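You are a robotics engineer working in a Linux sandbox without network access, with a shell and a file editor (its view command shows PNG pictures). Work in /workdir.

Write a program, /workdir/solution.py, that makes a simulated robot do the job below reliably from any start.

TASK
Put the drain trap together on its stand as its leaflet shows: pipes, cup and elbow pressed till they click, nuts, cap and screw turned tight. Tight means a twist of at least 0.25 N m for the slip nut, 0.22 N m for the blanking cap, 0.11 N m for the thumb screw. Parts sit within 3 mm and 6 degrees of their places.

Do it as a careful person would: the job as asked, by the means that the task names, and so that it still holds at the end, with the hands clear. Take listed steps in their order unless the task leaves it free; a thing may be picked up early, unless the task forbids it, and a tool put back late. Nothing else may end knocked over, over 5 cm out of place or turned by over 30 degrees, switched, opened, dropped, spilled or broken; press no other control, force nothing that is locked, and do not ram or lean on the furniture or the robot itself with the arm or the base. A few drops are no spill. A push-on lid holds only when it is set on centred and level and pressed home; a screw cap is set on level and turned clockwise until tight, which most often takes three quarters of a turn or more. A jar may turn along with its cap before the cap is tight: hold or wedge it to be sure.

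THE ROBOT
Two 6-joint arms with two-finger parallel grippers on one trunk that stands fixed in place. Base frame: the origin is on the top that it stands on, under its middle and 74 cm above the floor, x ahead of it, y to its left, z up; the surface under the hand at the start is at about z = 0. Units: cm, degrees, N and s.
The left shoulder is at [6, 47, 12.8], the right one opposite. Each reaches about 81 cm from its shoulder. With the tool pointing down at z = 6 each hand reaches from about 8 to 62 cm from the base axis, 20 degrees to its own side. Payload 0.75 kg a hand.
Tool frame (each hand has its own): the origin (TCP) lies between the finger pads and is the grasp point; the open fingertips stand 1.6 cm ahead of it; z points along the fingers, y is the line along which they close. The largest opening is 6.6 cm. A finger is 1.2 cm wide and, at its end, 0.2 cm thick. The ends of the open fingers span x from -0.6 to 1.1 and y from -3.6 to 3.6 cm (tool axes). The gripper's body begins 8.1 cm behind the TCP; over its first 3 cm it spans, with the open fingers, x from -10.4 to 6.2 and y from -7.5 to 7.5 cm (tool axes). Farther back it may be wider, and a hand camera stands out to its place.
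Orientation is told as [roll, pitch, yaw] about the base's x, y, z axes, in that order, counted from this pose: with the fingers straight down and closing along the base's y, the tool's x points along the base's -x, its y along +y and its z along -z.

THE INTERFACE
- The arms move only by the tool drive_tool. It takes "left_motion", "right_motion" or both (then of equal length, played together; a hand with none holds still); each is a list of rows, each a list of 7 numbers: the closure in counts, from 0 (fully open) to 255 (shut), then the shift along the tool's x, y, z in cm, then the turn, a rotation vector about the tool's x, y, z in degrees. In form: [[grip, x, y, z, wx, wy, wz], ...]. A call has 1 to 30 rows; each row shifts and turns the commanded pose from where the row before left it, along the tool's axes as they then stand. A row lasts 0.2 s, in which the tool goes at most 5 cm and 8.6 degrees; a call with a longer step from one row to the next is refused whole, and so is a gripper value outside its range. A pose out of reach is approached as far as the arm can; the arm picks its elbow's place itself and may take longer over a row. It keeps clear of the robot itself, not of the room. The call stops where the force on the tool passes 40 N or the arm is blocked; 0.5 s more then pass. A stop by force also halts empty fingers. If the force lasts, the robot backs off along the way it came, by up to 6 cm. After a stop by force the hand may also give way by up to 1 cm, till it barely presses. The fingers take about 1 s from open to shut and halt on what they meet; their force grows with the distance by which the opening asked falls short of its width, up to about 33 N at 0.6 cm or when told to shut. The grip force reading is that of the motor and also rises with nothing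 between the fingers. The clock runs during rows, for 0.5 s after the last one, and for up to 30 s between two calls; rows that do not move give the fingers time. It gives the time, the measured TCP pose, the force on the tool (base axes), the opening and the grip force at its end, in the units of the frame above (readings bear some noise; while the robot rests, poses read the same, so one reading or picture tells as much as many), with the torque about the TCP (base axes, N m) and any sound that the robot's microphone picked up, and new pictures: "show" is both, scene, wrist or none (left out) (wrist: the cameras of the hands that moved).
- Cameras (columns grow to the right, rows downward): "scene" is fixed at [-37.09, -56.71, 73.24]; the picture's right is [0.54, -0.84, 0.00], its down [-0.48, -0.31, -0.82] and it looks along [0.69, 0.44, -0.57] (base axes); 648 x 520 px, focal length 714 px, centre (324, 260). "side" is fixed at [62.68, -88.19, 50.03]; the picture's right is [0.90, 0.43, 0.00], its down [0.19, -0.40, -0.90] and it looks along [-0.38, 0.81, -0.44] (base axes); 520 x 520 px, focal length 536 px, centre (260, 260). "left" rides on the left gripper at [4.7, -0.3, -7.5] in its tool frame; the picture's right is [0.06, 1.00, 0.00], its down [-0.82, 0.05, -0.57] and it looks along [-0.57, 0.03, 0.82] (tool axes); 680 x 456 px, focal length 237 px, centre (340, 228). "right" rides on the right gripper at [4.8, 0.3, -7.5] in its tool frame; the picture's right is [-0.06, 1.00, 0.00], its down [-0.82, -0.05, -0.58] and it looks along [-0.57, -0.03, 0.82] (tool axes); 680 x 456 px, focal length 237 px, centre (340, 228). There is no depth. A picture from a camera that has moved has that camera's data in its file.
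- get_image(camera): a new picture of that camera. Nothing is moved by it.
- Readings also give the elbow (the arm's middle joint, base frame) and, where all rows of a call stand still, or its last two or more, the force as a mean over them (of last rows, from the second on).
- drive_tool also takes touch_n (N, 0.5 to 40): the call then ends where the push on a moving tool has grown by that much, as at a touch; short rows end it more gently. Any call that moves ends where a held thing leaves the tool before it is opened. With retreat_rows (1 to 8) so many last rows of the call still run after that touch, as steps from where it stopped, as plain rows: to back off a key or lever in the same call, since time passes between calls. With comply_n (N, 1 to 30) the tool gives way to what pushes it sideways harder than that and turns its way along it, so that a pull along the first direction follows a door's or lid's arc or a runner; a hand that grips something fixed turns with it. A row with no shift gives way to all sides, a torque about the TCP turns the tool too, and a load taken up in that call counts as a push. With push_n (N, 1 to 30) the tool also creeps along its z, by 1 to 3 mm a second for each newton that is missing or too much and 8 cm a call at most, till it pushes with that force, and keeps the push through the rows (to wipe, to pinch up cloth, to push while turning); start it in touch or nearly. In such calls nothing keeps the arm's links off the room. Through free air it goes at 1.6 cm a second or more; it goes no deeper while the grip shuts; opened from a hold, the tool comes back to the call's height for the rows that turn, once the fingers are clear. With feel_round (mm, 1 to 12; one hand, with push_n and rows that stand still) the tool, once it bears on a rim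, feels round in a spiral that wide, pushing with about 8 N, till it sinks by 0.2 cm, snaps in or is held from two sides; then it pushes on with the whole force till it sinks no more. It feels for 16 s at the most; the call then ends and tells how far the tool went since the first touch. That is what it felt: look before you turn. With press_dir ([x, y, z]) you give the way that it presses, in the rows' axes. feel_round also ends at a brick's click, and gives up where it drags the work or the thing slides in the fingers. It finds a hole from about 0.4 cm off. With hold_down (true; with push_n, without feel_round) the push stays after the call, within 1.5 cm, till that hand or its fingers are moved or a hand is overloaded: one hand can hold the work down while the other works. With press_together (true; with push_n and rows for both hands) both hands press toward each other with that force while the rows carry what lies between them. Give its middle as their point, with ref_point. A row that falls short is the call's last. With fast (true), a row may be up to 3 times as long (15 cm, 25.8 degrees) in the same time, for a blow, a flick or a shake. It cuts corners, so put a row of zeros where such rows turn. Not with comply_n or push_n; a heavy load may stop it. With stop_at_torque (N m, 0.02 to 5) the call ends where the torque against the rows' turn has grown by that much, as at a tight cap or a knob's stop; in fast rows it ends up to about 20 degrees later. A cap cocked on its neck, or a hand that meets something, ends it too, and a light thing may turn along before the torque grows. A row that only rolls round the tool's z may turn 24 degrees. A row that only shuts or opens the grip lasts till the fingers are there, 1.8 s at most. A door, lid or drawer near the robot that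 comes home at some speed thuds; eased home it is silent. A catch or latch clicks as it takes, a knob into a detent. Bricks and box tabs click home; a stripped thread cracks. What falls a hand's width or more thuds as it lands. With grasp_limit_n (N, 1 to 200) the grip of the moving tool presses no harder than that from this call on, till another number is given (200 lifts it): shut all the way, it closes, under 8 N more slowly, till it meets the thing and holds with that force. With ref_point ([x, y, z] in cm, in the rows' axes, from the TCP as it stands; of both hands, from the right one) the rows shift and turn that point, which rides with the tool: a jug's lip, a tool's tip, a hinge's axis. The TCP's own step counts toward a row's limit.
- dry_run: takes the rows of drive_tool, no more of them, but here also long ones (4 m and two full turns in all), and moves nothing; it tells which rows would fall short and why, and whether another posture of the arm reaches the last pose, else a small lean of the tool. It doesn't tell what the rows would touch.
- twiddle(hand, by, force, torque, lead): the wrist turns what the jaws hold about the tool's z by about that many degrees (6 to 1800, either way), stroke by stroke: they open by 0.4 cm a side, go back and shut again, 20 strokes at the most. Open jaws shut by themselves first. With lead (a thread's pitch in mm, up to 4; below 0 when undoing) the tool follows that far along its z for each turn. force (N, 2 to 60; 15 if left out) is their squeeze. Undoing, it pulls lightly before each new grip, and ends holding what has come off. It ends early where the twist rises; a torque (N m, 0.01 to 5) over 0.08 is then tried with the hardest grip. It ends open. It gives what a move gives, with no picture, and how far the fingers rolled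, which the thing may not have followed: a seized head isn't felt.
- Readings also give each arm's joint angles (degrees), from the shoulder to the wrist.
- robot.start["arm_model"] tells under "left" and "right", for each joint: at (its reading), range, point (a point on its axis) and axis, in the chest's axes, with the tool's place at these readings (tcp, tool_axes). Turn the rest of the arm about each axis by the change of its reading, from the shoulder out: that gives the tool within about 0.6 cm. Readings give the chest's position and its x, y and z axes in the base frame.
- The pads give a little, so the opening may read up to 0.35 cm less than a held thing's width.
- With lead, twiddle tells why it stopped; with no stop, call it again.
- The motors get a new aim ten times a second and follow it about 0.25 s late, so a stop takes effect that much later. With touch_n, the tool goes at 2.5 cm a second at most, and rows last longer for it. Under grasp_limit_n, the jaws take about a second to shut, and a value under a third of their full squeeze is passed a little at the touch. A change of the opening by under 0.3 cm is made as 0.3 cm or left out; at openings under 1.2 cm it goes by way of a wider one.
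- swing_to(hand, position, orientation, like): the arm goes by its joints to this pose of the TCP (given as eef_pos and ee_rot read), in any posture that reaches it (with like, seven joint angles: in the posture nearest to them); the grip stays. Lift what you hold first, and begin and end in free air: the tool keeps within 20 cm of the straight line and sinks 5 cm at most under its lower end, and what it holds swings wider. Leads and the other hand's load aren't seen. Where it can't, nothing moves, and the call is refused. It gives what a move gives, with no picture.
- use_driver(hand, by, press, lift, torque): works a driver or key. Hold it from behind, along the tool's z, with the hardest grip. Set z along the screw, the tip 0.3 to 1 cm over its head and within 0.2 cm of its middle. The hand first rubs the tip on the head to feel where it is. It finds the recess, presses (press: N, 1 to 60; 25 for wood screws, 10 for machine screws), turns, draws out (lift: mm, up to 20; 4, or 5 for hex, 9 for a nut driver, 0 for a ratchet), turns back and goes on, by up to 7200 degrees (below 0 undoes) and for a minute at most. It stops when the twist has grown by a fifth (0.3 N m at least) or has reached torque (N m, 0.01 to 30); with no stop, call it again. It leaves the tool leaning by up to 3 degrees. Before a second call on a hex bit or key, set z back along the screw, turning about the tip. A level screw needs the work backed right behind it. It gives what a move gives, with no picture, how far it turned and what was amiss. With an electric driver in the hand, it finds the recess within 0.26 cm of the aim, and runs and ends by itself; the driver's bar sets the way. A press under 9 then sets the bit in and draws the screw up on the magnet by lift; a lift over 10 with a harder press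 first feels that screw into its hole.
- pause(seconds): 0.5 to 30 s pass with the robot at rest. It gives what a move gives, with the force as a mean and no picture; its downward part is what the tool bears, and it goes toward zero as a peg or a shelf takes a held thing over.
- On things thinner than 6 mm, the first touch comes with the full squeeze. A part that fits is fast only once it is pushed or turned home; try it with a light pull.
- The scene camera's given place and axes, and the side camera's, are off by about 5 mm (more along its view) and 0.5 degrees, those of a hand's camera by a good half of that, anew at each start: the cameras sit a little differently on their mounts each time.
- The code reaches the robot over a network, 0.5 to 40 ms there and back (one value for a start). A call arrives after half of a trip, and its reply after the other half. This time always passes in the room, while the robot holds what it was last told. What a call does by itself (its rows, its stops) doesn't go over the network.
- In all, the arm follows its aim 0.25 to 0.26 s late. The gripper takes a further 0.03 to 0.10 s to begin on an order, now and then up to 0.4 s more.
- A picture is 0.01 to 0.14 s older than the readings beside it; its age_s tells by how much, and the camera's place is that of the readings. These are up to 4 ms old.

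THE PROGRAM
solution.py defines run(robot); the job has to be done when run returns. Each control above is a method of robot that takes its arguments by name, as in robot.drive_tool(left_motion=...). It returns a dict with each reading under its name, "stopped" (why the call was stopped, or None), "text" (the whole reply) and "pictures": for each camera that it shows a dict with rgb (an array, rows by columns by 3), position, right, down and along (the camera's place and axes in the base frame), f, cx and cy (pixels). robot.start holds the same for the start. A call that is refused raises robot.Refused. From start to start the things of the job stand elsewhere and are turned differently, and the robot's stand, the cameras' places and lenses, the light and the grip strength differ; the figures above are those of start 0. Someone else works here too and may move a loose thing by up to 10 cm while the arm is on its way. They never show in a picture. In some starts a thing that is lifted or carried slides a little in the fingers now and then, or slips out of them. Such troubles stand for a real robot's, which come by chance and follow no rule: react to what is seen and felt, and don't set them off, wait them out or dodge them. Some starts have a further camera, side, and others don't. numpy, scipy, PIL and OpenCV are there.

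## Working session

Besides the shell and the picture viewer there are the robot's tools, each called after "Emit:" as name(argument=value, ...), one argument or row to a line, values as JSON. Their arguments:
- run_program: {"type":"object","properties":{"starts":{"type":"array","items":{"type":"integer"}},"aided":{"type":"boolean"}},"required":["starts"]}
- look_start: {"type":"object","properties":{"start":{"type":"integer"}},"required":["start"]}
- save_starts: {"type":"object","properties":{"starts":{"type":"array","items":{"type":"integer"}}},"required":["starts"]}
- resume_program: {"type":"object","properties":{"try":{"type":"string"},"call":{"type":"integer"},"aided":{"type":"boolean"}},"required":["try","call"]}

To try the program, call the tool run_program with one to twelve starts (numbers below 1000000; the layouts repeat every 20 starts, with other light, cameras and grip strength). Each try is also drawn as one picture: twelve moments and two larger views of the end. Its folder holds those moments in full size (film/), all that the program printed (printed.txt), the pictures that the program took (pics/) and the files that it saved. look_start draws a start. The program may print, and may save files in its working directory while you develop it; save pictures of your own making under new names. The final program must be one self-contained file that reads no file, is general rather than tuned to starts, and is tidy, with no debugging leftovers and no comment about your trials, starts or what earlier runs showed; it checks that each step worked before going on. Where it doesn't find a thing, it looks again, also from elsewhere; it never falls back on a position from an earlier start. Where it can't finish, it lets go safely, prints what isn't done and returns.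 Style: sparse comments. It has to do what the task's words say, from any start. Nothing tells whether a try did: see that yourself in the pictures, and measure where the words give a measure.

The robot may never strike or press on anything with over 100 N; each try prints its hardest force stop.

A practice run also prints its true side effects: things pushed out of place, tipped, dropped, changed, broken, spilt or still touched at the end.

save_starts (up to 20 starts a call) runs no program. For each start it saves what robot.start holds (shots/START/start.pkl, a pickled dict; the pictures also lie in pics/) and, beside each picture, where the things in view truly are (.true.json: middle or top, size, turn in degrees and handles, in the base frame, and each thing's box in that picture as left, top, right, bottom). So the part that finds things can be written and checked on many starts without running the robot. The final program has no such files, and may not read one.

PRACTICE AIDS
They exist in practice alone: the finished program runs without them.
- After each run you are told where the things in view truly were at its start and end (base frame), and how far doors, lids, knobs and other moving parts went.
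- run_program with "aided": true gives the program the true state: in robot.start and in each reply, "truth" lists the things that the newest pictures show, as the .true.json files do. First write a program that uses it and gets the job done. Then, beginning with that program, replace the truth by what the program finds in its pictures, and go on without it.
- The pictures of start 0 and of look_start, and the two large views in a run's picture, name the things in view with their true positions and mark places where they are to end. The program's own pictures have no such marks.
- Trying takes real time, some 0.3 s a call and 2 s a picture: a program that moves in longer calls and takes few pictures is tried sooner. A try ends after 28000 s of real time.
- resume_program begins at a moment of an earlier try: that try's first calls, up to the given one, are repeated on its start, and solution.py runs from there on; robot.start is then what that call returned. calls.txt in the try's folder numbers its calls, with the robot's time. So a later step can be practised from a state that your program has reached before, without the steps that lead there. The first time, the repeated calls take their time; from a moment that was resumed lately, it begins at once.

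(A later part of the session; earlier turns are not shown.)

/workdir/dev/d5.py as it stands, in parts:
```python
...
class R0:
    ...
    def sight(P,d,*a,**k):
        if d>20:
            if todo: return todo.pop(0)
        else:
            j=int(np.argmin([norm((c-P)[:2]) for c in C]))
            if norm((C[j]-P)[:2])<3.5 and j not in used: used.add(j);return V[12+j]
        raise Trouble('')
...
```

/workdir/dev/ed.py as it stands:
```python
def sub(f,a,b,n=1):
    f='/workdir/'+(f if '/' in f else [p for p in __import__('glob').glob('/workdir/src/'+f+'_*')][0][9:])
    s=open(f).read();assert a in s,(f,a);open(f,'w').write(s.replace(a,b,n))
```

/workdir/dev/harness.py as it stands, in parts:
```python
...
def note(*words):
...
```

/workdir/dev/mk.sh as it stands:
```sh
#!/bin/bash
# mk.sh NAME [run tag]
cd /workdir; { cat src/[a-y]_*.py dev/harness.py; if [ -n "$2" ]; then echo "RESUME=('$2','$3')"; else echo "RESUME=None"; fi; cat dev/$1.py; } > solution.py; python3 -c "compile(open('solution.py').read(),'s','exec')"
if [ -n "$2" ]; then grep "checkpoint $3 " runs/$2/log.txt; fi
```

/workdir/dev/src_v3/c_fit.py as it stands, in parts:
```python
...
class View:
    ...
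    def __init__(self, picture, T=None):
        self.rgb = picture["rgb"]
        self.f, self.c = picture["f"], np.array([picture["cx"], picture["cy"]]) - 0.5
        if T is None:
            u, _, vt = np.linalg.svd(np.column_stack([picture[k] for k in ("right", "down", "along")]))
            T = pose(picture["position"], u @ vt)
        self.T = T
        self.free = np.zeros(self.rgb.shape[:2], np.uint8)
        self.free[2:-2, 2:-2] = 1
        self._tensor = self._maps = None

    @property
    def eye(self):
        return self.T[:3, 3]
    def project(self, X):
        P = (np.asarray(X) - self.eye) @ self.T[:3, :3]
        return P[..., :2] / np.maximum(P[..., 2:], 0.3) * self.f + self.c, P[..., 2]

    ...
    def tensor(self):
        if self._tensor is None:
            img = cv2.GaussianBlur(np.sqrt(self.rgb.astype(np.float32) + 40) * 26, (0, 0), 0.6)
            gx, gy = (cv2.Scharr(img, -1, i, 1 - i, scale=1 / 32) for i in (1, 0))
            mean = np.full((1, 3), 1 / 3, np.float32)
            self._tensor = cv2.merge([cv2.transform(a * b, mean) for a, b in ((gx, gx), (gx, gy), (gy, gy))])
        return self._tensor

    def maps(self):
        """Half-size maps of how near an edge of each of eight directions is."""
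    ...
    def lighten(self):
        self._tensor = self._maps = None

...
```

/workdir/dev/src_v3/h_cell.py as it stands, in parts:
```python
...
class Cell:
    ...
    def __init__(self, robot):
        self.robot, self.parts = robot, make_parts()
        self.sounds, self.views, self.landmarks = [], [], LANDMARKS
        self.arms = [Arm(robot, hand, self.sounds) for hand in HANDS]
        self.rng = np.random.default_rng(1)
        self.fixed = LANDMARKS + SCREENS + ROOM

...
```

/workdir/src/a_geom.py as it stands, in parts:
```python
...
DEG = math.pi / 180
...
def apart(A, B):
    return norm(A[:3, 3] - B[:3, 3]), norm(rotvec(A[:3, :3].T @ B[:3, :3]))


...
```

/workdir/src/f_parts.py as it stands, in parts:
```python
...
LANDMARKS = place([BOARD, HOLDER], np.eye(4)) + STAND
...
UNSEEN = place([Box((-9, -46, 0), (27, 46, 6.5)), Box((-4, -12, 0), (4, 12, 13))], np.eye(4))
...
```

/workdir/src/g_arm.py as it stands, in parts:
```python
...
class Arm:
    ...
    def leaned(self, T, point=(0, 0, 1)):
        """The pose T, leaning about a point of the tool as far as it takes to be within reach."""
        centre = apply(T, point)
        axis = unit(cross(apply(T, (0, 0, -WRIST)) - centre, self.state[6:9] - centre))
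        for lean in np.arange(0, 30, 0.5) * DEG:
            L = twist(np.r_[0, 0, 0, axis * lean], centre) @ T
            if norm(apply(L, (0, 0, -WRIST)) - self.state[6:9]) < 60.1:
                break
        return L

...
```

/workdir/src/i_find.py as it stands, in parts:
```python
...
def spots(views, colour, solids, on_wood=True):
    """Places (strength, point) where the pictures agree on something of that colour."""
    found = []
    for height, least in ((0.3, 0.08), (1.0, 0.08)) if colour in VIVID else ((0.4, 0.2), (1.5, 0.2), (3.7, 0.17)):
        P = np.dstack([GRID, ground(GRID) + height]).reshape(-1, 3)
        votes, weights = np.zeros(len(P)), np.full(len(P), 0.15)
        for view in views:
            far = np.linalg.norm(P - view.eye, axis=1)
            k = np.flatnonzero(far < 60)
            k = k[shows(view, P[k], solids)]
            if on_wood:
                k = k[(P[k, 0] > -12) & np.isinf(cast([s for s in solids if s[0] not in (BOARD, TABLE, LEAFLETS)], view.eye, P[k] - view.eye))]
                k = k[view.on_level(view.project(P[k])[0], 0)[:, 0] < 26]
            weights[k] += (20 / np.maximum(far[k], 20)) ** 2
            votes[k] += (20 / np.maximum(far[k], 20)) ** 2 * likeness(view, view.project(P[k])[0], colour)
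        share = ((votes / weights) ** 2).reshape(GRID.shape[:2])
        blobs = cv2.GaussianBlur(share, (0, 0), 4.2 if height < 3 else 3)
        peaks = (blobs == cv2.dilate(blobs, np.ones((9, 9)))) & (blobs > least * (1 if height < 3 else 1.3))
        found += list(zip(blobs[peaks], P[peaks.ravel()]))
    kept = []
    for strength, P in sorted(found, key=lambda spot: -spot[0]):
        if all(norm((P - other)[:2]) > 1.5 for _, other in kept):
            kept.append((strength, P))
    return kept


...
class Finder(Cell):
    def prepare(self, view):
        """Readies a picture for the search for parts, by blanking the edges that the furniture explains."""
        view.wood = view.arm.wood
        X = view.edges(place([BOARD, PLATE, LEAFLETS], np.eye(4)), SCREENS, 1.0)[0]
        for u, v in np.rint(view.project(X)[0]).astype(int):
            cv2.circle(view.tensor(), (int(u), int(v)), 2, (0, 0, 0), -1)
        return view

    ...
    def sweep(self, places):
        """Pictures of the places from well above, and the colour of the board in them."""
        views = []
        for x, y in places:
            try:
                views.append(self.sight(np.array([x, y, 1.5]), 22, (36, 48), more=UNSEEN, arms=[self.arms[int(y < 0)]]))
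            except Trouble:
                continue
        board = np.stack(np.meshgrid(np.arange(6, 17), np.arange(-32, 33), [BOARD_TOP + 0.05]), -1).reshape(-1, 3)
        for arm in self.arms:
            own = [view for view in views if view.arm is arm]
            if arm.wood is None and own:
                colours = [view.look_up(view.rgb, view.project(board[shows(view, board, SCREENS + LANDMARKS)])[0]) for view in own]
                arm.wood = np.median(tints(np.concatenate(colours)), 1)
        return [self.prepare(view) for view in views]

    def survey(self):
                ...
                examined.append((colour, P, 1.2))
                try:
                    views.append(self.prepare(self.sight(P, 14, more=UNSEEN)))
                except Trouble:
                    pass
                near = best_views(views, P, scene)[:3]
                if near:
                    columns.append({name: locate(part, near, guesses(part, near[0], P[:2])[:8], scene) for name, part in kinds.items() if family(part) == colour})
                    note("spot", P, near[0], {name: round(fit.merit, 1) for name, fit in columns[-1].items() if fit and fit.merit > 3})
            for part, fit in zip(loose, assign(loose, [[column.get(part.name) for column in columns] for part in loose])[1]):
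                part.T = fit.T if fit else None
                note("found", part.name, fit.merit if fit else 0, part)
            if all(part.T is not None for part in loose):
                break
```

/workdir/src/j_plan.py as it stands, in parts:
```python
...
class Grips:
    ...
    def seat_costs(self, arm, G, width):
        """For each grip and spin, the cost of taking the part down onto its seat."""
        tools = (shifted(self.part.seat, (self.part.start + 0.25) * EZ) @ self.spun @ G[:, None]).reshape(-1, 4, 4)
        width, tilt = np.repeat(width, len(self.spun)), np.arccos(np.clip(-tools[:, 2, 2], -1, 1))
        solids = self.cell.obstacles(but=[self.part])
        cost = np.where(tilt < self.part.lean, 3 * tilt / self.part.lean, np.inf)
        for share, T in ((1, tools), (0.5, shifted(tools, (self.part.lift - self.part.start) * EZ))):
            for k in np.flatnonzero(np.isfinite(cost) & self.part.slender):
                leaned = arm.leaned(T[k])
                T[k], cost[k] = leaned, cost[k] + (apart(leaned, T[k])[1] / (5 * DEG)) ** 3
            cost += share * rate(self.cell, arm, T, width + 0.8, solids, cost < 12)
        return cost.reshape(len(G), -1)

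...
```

```bash
cd /workdir/dev; for s in 1 2 4; do python3 mock2.py $s .4 2>&1 | sort | uniq -c | sort -rn | head -12 | cut -c1-150; grep -A12 Traceback /tmp/mock/log.txt | tail -6; done; V="scre cap" python3 p1.py 5 6
```

```text
      2 long pipe: the long pipe has slipped out of the fingers
      1 slip nut: the slip nut is not to be seen
      1 short pipe: the short pipe is not to be seen
      1 short pipe: the short pipe has slipped out of the fingers
      1 calls 498
      1 waste gasket: the waste gasket does not lie as it did
      1 short pipe: the short pipe has slipped out of the fingers
      1 short pipe: the short pipe does not lie as it did
      1 calls 442
      2 slip nut: the slip nut has slipped out of the fingers
      1 waste gasket: the waste gasket has slipped out of the fingers
      1 pipe seal: the pipe seal has slipped out of the fingers
      1 pipe seal: the pipe seal does not lie as it did
      1 outlet elbow: there is no free spot for the outlet elbow
      1 outlet elbow: the outlet elbow is not to be seen
      1 outlet elbow: the outlet elbow has slipped out of the fingers
      1 calls 533
      1 blanking cap: the blanking cap does not lie as it did
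5: cap r[1.2 5.3 3.6]15/l90 scre l[inf 8.8 inf]r[10.1 11.7  6.8]~ !!there is no free spot for the thumb screw!! 5s
6: cap r[inf 7.3 3.6]~l[0.5 4.2 3.6]7/l90 scre l[inf 5.8 inf]r[inf 2.3 inf]l[0.2 5.  inf]0/l255 6s
```

```bash
cd /workdir/dev; python3 - <<'E'
from ed import *
sub('j','(apart(leaned, T[k])[1] / (5 * DEG)) ** 3','(apart(leaned, T[k])[1] / (7 * DEG)) ** 3')
sub('g','self.state[6:9]) < 60.1:','self.state[6:9]) < 60.2:')
sub('c','''        self._tensor = self._maps = None

    @property''','''        self._tensor = self._maps = None
        self.ignored = ()

    @property''')
sub('c','''((gx, gx), (gx, gy), (gy, gy))])
''','''((gx, gx), (gx, gy), (gy, gy))])
            for u, v in self.ignored:
                cv2.circle(self._tensor, (int(u), int(v)), 2, (0, 0, 0), -1)
''')
sub('i','''        for u, v in np.rint(view.project(X)[0]).astype(int):
            cv2.circle(view.tensor(), (int(u), int(v)), 2, (0, 0, 0), -1)
''','''        view.ignored = np.rint(view.project(X)[0])
        view.lighten()
''')
sub('i','''                    note("spot"''','''                    for view in views:
                        view.lighten()
                    note("spot"''')
sub('i','''                views.append(self.sight(np.array([x, y, 1.5]), 22, (36, 48), more=UNSEEN, arms=[self.arms[int(y < 0)]]))
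''','''                views.append(self.sight(np.array([x, y, 1.5]), 22, (36, 48), more=UNSEEN, arms=[self.arms[int(y < 0)]]))
                views[-1].lighten()
''')
sub('h','self.sounds, self.views, self.landmarks = [], [], LANDMARKS','self.sounds, self.landmarks = [], LANDMARKS')
E
./mk.sh x10; python3 mock2.py 7 | tail -1; free -m | head -2
```

```text
calls 398
               total        used        free      shared  buff/cache   available
Mem:            3984         356        3359          13         492        3627
```

Emit:
run_program(
  starts=[0,1,4,5,6,7],
  aided=true,
)

```text
start 0: the program ran to its end; ended at 2384 s after 1330 calls; force stops 3, the hardest at 41 N; side effects: none; picture: runs/033_start0/film.png
truly, at the start (base frame, cm): pipe seal middle [23.8, 22.5, 2.1], turned -90.0 degrees; pipe seal middle [23.8, -33.5, 2.1], turned -90.0 degrees; branch washer middle [23.8, -25.5, 2.0], turned -90.0 degrees; waste gasket middle [23.8, 14.5, 2.0], turned -90.0 degrees; waste flange middle [32.3, 14.5, 1.7], turned -90.0 degrees; strainer dome middle [48.9, -24.4, 1.4], turned -94.0 degrees; long pipe middle [35.7, -2.6, 2.5], turned -34.0 degrees; short pipe middle [41.0, -20.2, 2.4], turned 111.0 degrees; slip nut middle [26.9, 29.7, 1.6], turned -83.0 degrees; slip nut middle [37.6, -43.5, 1.0], turned 170.0 degrees; outlet elbow middle [36.3, -31.3, 2.6], turned 111.0 degrees; blanking cap middle [47.3, 0.3, 1.0], turned 134.0 degrees; waste cup middle [51.1, 24.2, 3.2], turned -47.0 degrees; thumb screw middle [41.5, 5.9, 1.8], turned 85.0 degrees; trap stand middle [27.3, -5.5, 5.9], turned -90.0 degrees; trap parts board middle [32.3, -5.5, 1.1], turned -90.0 degrees
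truly, at the end (base frame, cm): pipe seal middle [26.8, -4.8, 11.2], turned 43.0 degrees; pipe seal middle [31.9, -3.3, 2.2], turned 34.0 degrees; branch washer middle [27.4, 2.8, 9.6], turned -15.0 degrees; waste gasket middle [23.8, 14.5, 2.0], turned -90.0 degrees; waste flange middle [32.3, 14.5, 1.7], turned -90.0 degrees; strainer dome middle [48.9, -24.4, 1.4], turned -94.0 degrees; long pipe middle [39.5, 2.1, 2.5], turned -168.0 degrees; short pipe middle [27.4, -13.1, 12.0], turned -166.0 degrees; slip nut middle [26.9, 29.8, 1.6], turned -83.0 degrees; slip nut middle [37.6, -43.5, 1.0], turned 170.0 degrees; outlet elbow middle [36.3, -31.3, 2.6], turned 111.0 degrees; blanking cap middle [27.4, 2.9, 9.4], turned -37.0 degrees; waste cup middle [51.1, 24.2, 3.2], turned -47.0 degrees; thumb screw middle [42.7, 5.5, 1.8], turned -18.0 degrees; yellow t-shirt middle [31.9, -60.7, 3.7], its own corners (two of the hem, then the upper outer ends) [[32.3, -68.6, 0.6], [31.5, -61.4, 0.6], [41.7, -55.8, 0.6], [24.2, -66.2, 0.6]], the middle of its top edge [34.2, -52.3, 1.0], 21% lying open; washing basket middle [32.8, -61.0, 4.0], turned 0.0 degrees
short pipe: the short pipe does not go in
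short pipe: the short pipe does not go in
pipe seal: the pipe seal does not sit in its place
pipe seal: the pipe seal does not sit in its place
pipe seal: the pipe seal is not to be found
pipe seal: the pipe seal is not to be found
pipe seal: the pipe seal is not to be found
pipe seal: the pipe seal is not to be found
pipe seal: the pipe seal is not to be found
pipe seal: the pipe seal is not to be found
STOPPED the pipe seal could not be fitted

start 1: the program ran to its end; ended at 1513 s after 849 calls; force stops 0; side effects: none; picture: runs/033_start1/film.png
truly, at the start (base frame, cm): pipe seal middle [28.8, 22.5, 2.1], turned -90.0 degrees; pipe seal middle [28.8, -33.5, 2.1], turned -90.0 degrees; branch washer middle [28.8, -25.5, 2.0], turned -90.0 degrees; waste gasket middle [28.8, 14.5, 2.0], turned -90.0 degrees; waste flange middle [44.6, 0.2, 1.7], turned -168.0 degrees; strainer dome middle [37.2, -20.4, 2.8], turned 83.0 degrees; long pipe middle [53.8, 8.9, 1.5], turned -93.0 degrees; short pipe middle [52.5, -15.2, 1.9], turned 0.0 degrees; slip nut middle [39.5, 26.4, 1.9], turned 143.0 degrees; slip nut middle [49.0, -31.9, 1.9], turned 40.0 degrees; outlet elbow middle [44.7, -41.1, 2.1], turned -172.0 degrees; blanking cap middle [49.6, -21.6, 1.9], turned 12.0 degrees; waste cup middle [53.4, 26.9, 2.4], turned -110.0 degrees; thumb screw middle [36.2, 9.3, 1.8], turned 138.0 degrees; trap stand middle [32.3, -5.5, 5.9], turned -90.0 degrees; trap parts board middle [37.3, -5.5, 1.1], turned -90.0 degrees
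truly, at the end (base frame, cm): pipe seal middle [28.8, 22.5, 2.1], turned -90.0 degrees; pipe seal middle [28.9, -33.5, 2.1], turned -90.0 degrees; branch washer middle [27.1, 3.8, 2.1], turned -85.0 degrees; waste gasket middle [28.8, 14.5, 2.0], turned -90.0 degrees; waste flange middle [44.6, 0.2, 1.7], turned -168.0 degrees; strainer dome middle [37.2, -20.4, 2.8], turned 83.0 degrees; long pipe middle [32.4, -3.2, 13.1], turned 6.0 degrees; short pipe middle [32.4, -23.4, 2.5], turned 2.0 degrees; slip nut middle [39.5, 26.4, 1.9], turned 143.0 degrees; slip nut middle [49.1, -31.9, 1.9], turned 40.0 degrees; outlet elbow middle [44.8, -41.1, 2.0], turned -172.0 degrees; blanking cap middle [37.3, 4.6, 2.6], turned 114.0 degrees; waste cup middle [53.4, 26.9, 2.4], turned -110.0 degrees; thumb screw middle [35.6, 13.7, 1.8], turned -82.0 degrees; yellow t-shirt middle [36.9, -60.7, 3.7], its own corners (two of the hem, then the upper outer ends) [[37.3, -68.6, 0.6], [36.5, -61.4, 0.6], [46.7, -55.8, 0.6], [29.2, -66.2, 0.6]], the middle of its top edge [39.2, -52.3, 1.0], 21% lying open; washing basket middle [37.8, -61.0, 4.0], turned 0.0 degrees
blanking cap: the blanking cap does not go in
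blanking cap: the blanking cap does not go in
blanking cap: the blanking cap does not go in
blanking cap: the blanking cap does not go in
blanking cap: there is no free spot for the blanking cap
blanking cap: the blanking cap does not sit in its place
blanking cap: the blanking cap does not lie as it did
blanking cap: the blanking cap does not lie as it did
STOPPED the blanking cap could not be fitted

start 4: the program ran to its end; ended at 1267 s after 826 calls; force stops 0; side effects: tp gasket is still touched; picture: runs/033_start4/film.png
truly, at the start (base frame, cm): pipe seal middle [28.8, 22.5, 2.1], turned -90.0 degrees; pipe seal middle [28.8, -33.5, 2.1], turned -90.0 degrees; branch washer middle [28.8, -25.5, 2.0], turned -90.0 degrees; waste gasket middle [28.8, 14.5, 2.0], turned -90.0 degrees; waste flange middle [37.3, 12.1, 1.7], turned 139.0 degrees; strainer dome middle [53.4, -8.7, 1.4], turned -98.0 degrees; long pipe middle [55.8, 7.8, 1.5], turned 14.0 degrees; short pipe middle [52.2, -26.9, 2.1], turned 0.0 degrees; slip nut middle [26.7, 29.0, 1.8], turned -179.0 degrees; slip nut middle [38.0, -40.8, 1.6], turned 95.0 degrees; outlet elbow middle [47.0, -37.3, 2.6], turned 46.0 degrees; blanking cap middle [46.6, -18.7, 1.9], turned -159.0 degrees; waste cup middle [36.0, 21.2, 3.0], turned 10.0 degrees; thumb screw middle [47.5, 1.3, 1.8], turned 153.0 degrees; trap stand middle [32.3, -5.5, 5.9], turned -90.0 degrees; trap parts board middle [37.3, -5.5, 1.1], turned -90.0 degrees
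truly, at the end (base frame, cm): pipe seal middle [32.4, -4.6, 11.2], turned 13.0 degrees; pipe seal middle [32.4, -13.1, 11.2], turned -134.0 degrees; branch washer middle [32.4, 2.8, 9.6], turned -105.0 degrees; waste gasket middle [28.8, 14.3, 6.5], turned -90.0 degrees; waste flange middle [37.3, 12.1, 1.7], turned 139.0 degrees; strainer dome middle [53.4, -8.7, 1.4], turned -98.0 degrees; long pipe middle [32.4, -4.7, 13.0], turned -19.0 degrees; short pipe middle [32.4, -13.1, 12.0], turned -45.0 degrees; slip nut middle [32.4, -4.7, 10.9], turned -21.0 degrees; slip nut middle [32.4, -13.2, 10.9], turned -72.0 degrees; outlet elbow middle [32.4, -13.9, 16.2], turned -90.0 degrees; blanking cap middle [32.4, 2.8, 9.4], turned 93.0 degrees; waste cup middle [32.4, -4.7, 18.0], turned 83.0 degrees; thumb screw middle [47.5, 1.3, 1.8], turned 153.0 degrees; trap stand middle [32.4, -5.7, 5.9], turned -90.0 degrees; trap parts board middle [37.4, -5.5, 1.1], turned -90.0 degrees
outlet elbow: the outlet elbow has slipped out of the fingers
waste gasket: there is no free spot for the waste gasket
waste gasket: there is no free spot for the waste gasket
waste gasket: there is no free spot for the waste gasket
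waste gasket: there is no free spot for the waste gasket
waste gasket: there is no free spot for the waste gasket
waste gasket: there is no free spot for the waste gasket
waste gasket: there is no free spot for the waste gasket
waste gasket: there is no free spot for the waste gasket
STOPPED the waste gasket could not be fitted
While standing clear: there is no free spot for the waste gasket

start 5: the program ran to its end; ended at 1739 s after 1110 calls; force stops 0; side effects: none; picture: runs/033_start5/film.png
truly, at the start (base frame, cm): pipe seal middle [28.8, 27.5, 2.1], turned -90.0 degrees; pipe seal middle [28.8, -28.5, 2.1], turned -90.0 degrees; branch washer middle [28.8, -20.5, 2.0], turned -90.0 degrees; waste gasket middle [28.8, 19.5, 2.0], turned -90.0 degrees; waste flange middle [51.1, -4.9, 1.4], turned 178.0 degrees; strainer dome middle [53.8, -17.0, 1.9], turned 14.0 degrees; long pipe middle [35.4, 18.8, 2.4], turned 165.0 degrees; short pipe middle [44.6, -14.3, 2.4], turned -101.0 degrees; slip nut middle [42.7, 29.9, 1.9], turned 100.0 degrees; slip nut middle [37.3, -28.5, 1.9], turned -90.0 degrees; outlet elbow middle [49.0, -34.4, 2.5], turned -114.0 degrees; blanking cap middle [47.8, -20.7, 1.9], turned 140.0 degrees; waste cup middle [53.5, 31.8, 2.3], turned -179.0 degrees; thumb screw middle [53.9, 3.4, 0.9], turned 166.0 degrees; trap stand middle [32.3, -0.5, 5.9], turned -90.0 degrees; trap parts board middle [37.3, -0.5, 1.1], turned -90.0 degrees
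truly, at the end (base frame, cm): pipe seal middle [32.4, 0.6, 11.2], turned 30.0 degrees; pipe seal middle [32.3, -7.8, 11.2], turned -151.0 degrees; branch washer middle [32.4, 8.1, 9.6], turned 73.0 degrees; waste gasket middle [32.0, 0.5, 20.3], turned 16.0 degrees; waste flange middle [32.4, 0.6, 20.0], turned -74.0 degrees; strainer dome middle [53.8, -17.0, 1.9], turned 14.0 degrees; long pipe middle [32.4, 0.6, 13.0], turned -55.0 degrees; short pipe middle [32.4, -7.8, 12.0], turned -148.0 degrees; slip nut middle [32.4, 0.6, 10.9], turned -133.0 degrees; slip nut middle [32.4, -7.9, 10.9], turned -62.0 degrees; outlet elbow middle [32.5, -8.6, 16.2], turned -86.0 degrees; blanking cap middle [32.4, 8.1, 9.4], turned 140.0 degrees; waste cup middle [32.4, 0.6, 18.0], turned 170.0 degrees; thumb screw middle [32.3, 1.6, 21.0], turned 69.0 degrees; yellow t-shirt middle [36.9, -55.7, 3.7], its own corners (two of the hem, then the upper outer ends) [[37.3, -63.6, 0.6], [36.5, -56.4, 0.6], [46.7, -50.8, 0.6], [29.2, -61.2, 0.6]], the middle of its top edge [39.2, -47.3, 1.0], 21% lying open; washing basket middle [37.8, -56.0, 4.0], turned 0.0 degrees
slip nut: the slip nut does not lie as it did
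waste flange: the hand is held off the waste flange
thumb screw: no hand reaches the thumb screw from above
thumb screw: no hand reaches the thumb screw from above
thumb screw: no hand reaches the thumb screw from above
thumb screw: no hand reaches the thumb screw from above
thumb screw: no hand reaches the thumb screw from above
thumb screw: no hand reaches the thumb screw from above
thumb screw: no hand reaches the thumb screw from above
thumb screw: no hand reaches the thumb screw from above
STOPPED the thumb screw could not be fitted

start 6: the program ran to its end; ended at 1879 s after 1105 calls; force stops 0; side effects: none; picture: runs/033_start6/film.png
truly, at the start (base frame, cm): pipe seal middle [28.8, 32.5, 2.1], turned -90.0 degrees; pipe seal middle [28.8, -23.5, 2.1], turned -90.0 degrees; branch washer middle [28.8, -15.5, 2.0], turned -90.0 degrees; waste gasket middle [28.8, 24.5, 2.0], turned -90.0 degrees; waste flange middle [36.4, 21.4, 1.7], turned -85.0 degrees; strainer dome middle [43.0, -11.1, 2.8], turned 32.0 degrees; long pipe middle [47.4, 11.8, 2.4], turned -177.0 degrees; short pipe middle [43.1, 2.3, 2.5], turned -146.0 degrees; slip nut middle [31.7, 45.5, 1.0], turned -87.0 degrees; slip nut middle [34.5, -33.6, 1.0], turned -167.0 degrees; outlet elbow middle [53.1, -22.8, 1.9], turned 59.0 degrees; blanking cap middle [51.3, -9.8, 1.5], turned -127.0 degrees; waste cup middle [44.0, 48.1, 2.1], turned -170.0 degrees; thumb screw middle [43.3, 18.8, 1.8], turned -139.0 degrees; yellow t-shirt middle [36.9, -50.7, 3.7], its own corners (two of the hem, then the upper outer ends) [[37.3, -58.6, 0.6], [36.5, -51.4, 0.6], [46.7, -45.8, 0.6], [29.2, -56.2, 0.6]], the middle of its top edge [39.2, -42.3, 1.0], 21% lying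 open; washing basket middle [37.8, -51.0, 4.0], turned 0.0 degrees
truly, at the end (base frame, cm): pipe seal middle [32.5, 5.6, 11.2], turned -17.0 degrees; pipe seal middle [32.3, -2.9, 11.2], turned -131.0 degrees; waste gasket middle [32.6, 5.5, 20.2], turned 57.0 degrees; waste flange middle [36.4, 21.5, 1.7], turned -85.0 degrees; strainer dome middle [43.0, -11.0, 2.8], turned 32.0 degrees; long pipe middle [32.4, 5.6, 13.0], turned -3.0 degrees; short pipe middle [32.4, -2.9, 12.1], turned 82.0 degrees; slip nut middle [32.4, 5.6, 10.9], turned -66.0 degrees; slip nut middle [32.4, -2.9, 10.9], turned -175.0 degrees; outlet elbow middle [32.4, -3.6, 16.3], turned -86.0 degrees; blanking cap middle [32.4, 13.1, 9.4], turned -120.0 degrees; waste cup middle [32.4, 5.6, 18.0], turned 18.0 degrees; thumb screw middle [43.4, 18.9, 1.8], turned -139.0 degrees; yellow t-shirt middle [36.9, -50.7, 3.7], its own corners (two of the hem, then the upper outer ends) [[37.3, -58.6, 0.6], [36.5, -51.4, 0.6], [46.7, -45.8, 0.6], [29.2, -56.2, 0.6]], the middle of its top edge [39.2, -42.3, 1.0], 21% lying open; washing basket middle [37.8, -51.0, 4.0], turned 0.0 degrees; tap leaflet middle [66.7, -40.2, 13.3], turned -90.0 degrees
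long pipe: the long pipe does not lie as it did
long pipe: the long pipe does not go in
long pipe: the long pipe does not lie as it did
waste gasket: no free way for the left arm
waste gasket: no hand reaches the waste cup from above
waste gasket: no hand reaches the waste cup from above
waste gasket: no hand reaches the waste cup from above
waste gasket: no hand reaches the waste cup from above
waste gasket: no hand reaches the waste cup from above
waste gasket: no hand reaches the waste cup from above
waste gasket: no hand reaches the waste cup from above
STOPPED the waste gasket could not be fitted

start 7: the program ran to its end; ended at 1686 s after 1054 calls; force stops 0; side effects: tp screw on the floor; picture: runs/033_start7/film.png
truly, at the start (base frame, cm): pipe seal middle [28.8, 22.5, 2.1], turned -90.0 degrees; pipe seal middle [28.8, -33.5, 2.1], turned -90.0 degrees; branch washer middle [28.8, -25.5, 2.0], turned -90.0 degrees; waste gasket middle [28.8, 14.5, 2.0], turned -90.0 degrees; waste flange middle [43.3, -4.4, 1.7], turned -171.0 degrees; strainer dome middle [44.8, -18.3, 2.8], turned 19.0 degrees; long pipe middle [53.3, 6.4, 2.4], turned -180.0 degrees; short pipe middle [43.8, 4.1, 2.4], turned 128.0 degrees; slip nut middle [33.2, 31.7, 1.0], turned -68.0 degrees; slip nut middle [42.3, -34.3, 1.9], turned 93.0 degrees; outlet elbow middle [53.8, -34.3, 1.7], turned -81.0 degrees; blanking cap middle [53.2, -25.6, 1.0], turned -178.0 degrees; waste cup middle [48.1, 19.3, 3.0], turned -54.0 degrees; thumb screw middle [53.0, -10.6, 0.9], turned 35.0 degrees; trap stand middle [32.3, -5.5, 5.9], turned -90.0 degrees; trap parts board middle [37.3, -5.5, 1.1], turned -90.0 degrees
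truly, at the end (base frame, cm): pipe seal middle [33.5, -4.3, 11.2], turned 10.0 degrees; pipe seal middle [32.9, -12.8, 11.2], turned -169.0 degrees; branch washer middle [34.0, 3.2, 9.6], turned 116.0 degrees; waste gasket middle [24.2, 12.4, 1.0], turned -73.0 degrees; waste flange middle [33.5, -4.4, 19.6], turned -130.0 degrees; strainer dome middle [44.9, -18.2, 2.8], turned 19.0 degrees; long pipe middle [33.5, -4.3, 13.0], turned -96.0 degrees; short pipe middle [33.0, -12.8, 12.0], turned 8.0 degrees; slip nut middle [33.5, -4.3, 10.9], turned 73.0 degrees; slip nut middle [33.0, -12.8, 10.9], turned -23.0 degrees; outlet elbow middle [32.8, -14.4, 16.4], turned -106.0 degrees; blanking cap middle [33.9, 3.2, 9.4], turned -54.0 degrees; waste cup middle [33.5, -4.3, 18.0], turned -42.0 degrees; thumb screw middle [17.1, 16.8, -73.1], turned 129.0 degrees; yellow t-shirt middle [36.9, -60.7, 3.7], its own corners (two of the hem, then the upper outer ends) [[37.3, -68.6, 0.6], [36.5, -61.4, 0.6], [46.7, -55.8, 0.6], [29.2, -66.2, 0.6]], the middle of its top edge [39.2, -52.3, 1.0], 21% lying open; washing basket middle [37.8, -61.0, 4.0], turned 0.0 degrees
long pipe: the long pipe does not sit in its place
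outlet elbow: the outlet elbow does not lie as it did
outlet elbow: the right arm was stopped on its way: stopped in row 10 (right hand): the held thing left the tool; the commanded pose is now the measured one
thumb screw: the thumb screw does not lie as it did
thumb screw: the fingers missed the thumb screw
thumb screw: the fingers missed the thumb screw
thumb screw: the fingers missed the thumb screw
thumb screw: the fingers missed the thumb screw
thumb screw: no hand reaches the thumb screw from above
thumb screw: no hand reaches the thumb screw from above
thumb screw: no hand reaches the thumb screw from above
STOPPED the thumb screw could not be fitted
```

```bash
cd /workdir; ls; wc -l src/*; ls runs | tail -12; cat dev/mk.sh; cat dev/lg.sh
```

```text
dev
pics
runs
shots
show_true.py
solution.py
src
start0
v
   113 src/a_geom.py
   176 src/b_shapes.py
   186 src/c_fit.py
    57 src/d_hand.py
    53 src/e_kin.py
   137 src/f_parts.py
   235 src/g_arm.py
   167 src/h_cell.py
   276 src/i_find.py
   145 src/j_plan.py
   156 src/k_handle.py
   196 src/l_fit.py
    91 src/m_job.py
  1988 total
032_start4
032_start5
032_start6
032_start7
032_start8
032_start9
033_start0
033_start1
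033_start4
033_start5
033_start6
033_start7
#!/bin/bash
# mk.sh NAME [run tag]
cd /workdir; { cat src/[a-y]_*.py dev/harness.py; if [ -n "$2" ]; then echo "RESUME=('$2','$3')"; else echo "RESUME=None"; fi; cat dev/$1.py; } > solution.py; python3 -c "compile(open('solution.py').read(),'s','exec')"
if [ -n "$2" ]; then grep "checkpoint $3 " runs/$2/log.txt; fi
#!/bin/bash
# lg.sh RUN [pattern]: short log
grep -v '^  File\|^    [ a-z~^]\|Traceback\|checkpoint \(held\|over\|put\)' /workdir/runs/$1*/log.txt | grep "${2:-.}" | sed 's/ seat \[[^]]*\]//; s/  */ /g; s/\[ /[/g; s/drive_tool //; s/(the readings are from after the stop)//' | cut -c1-${3:-190}
```

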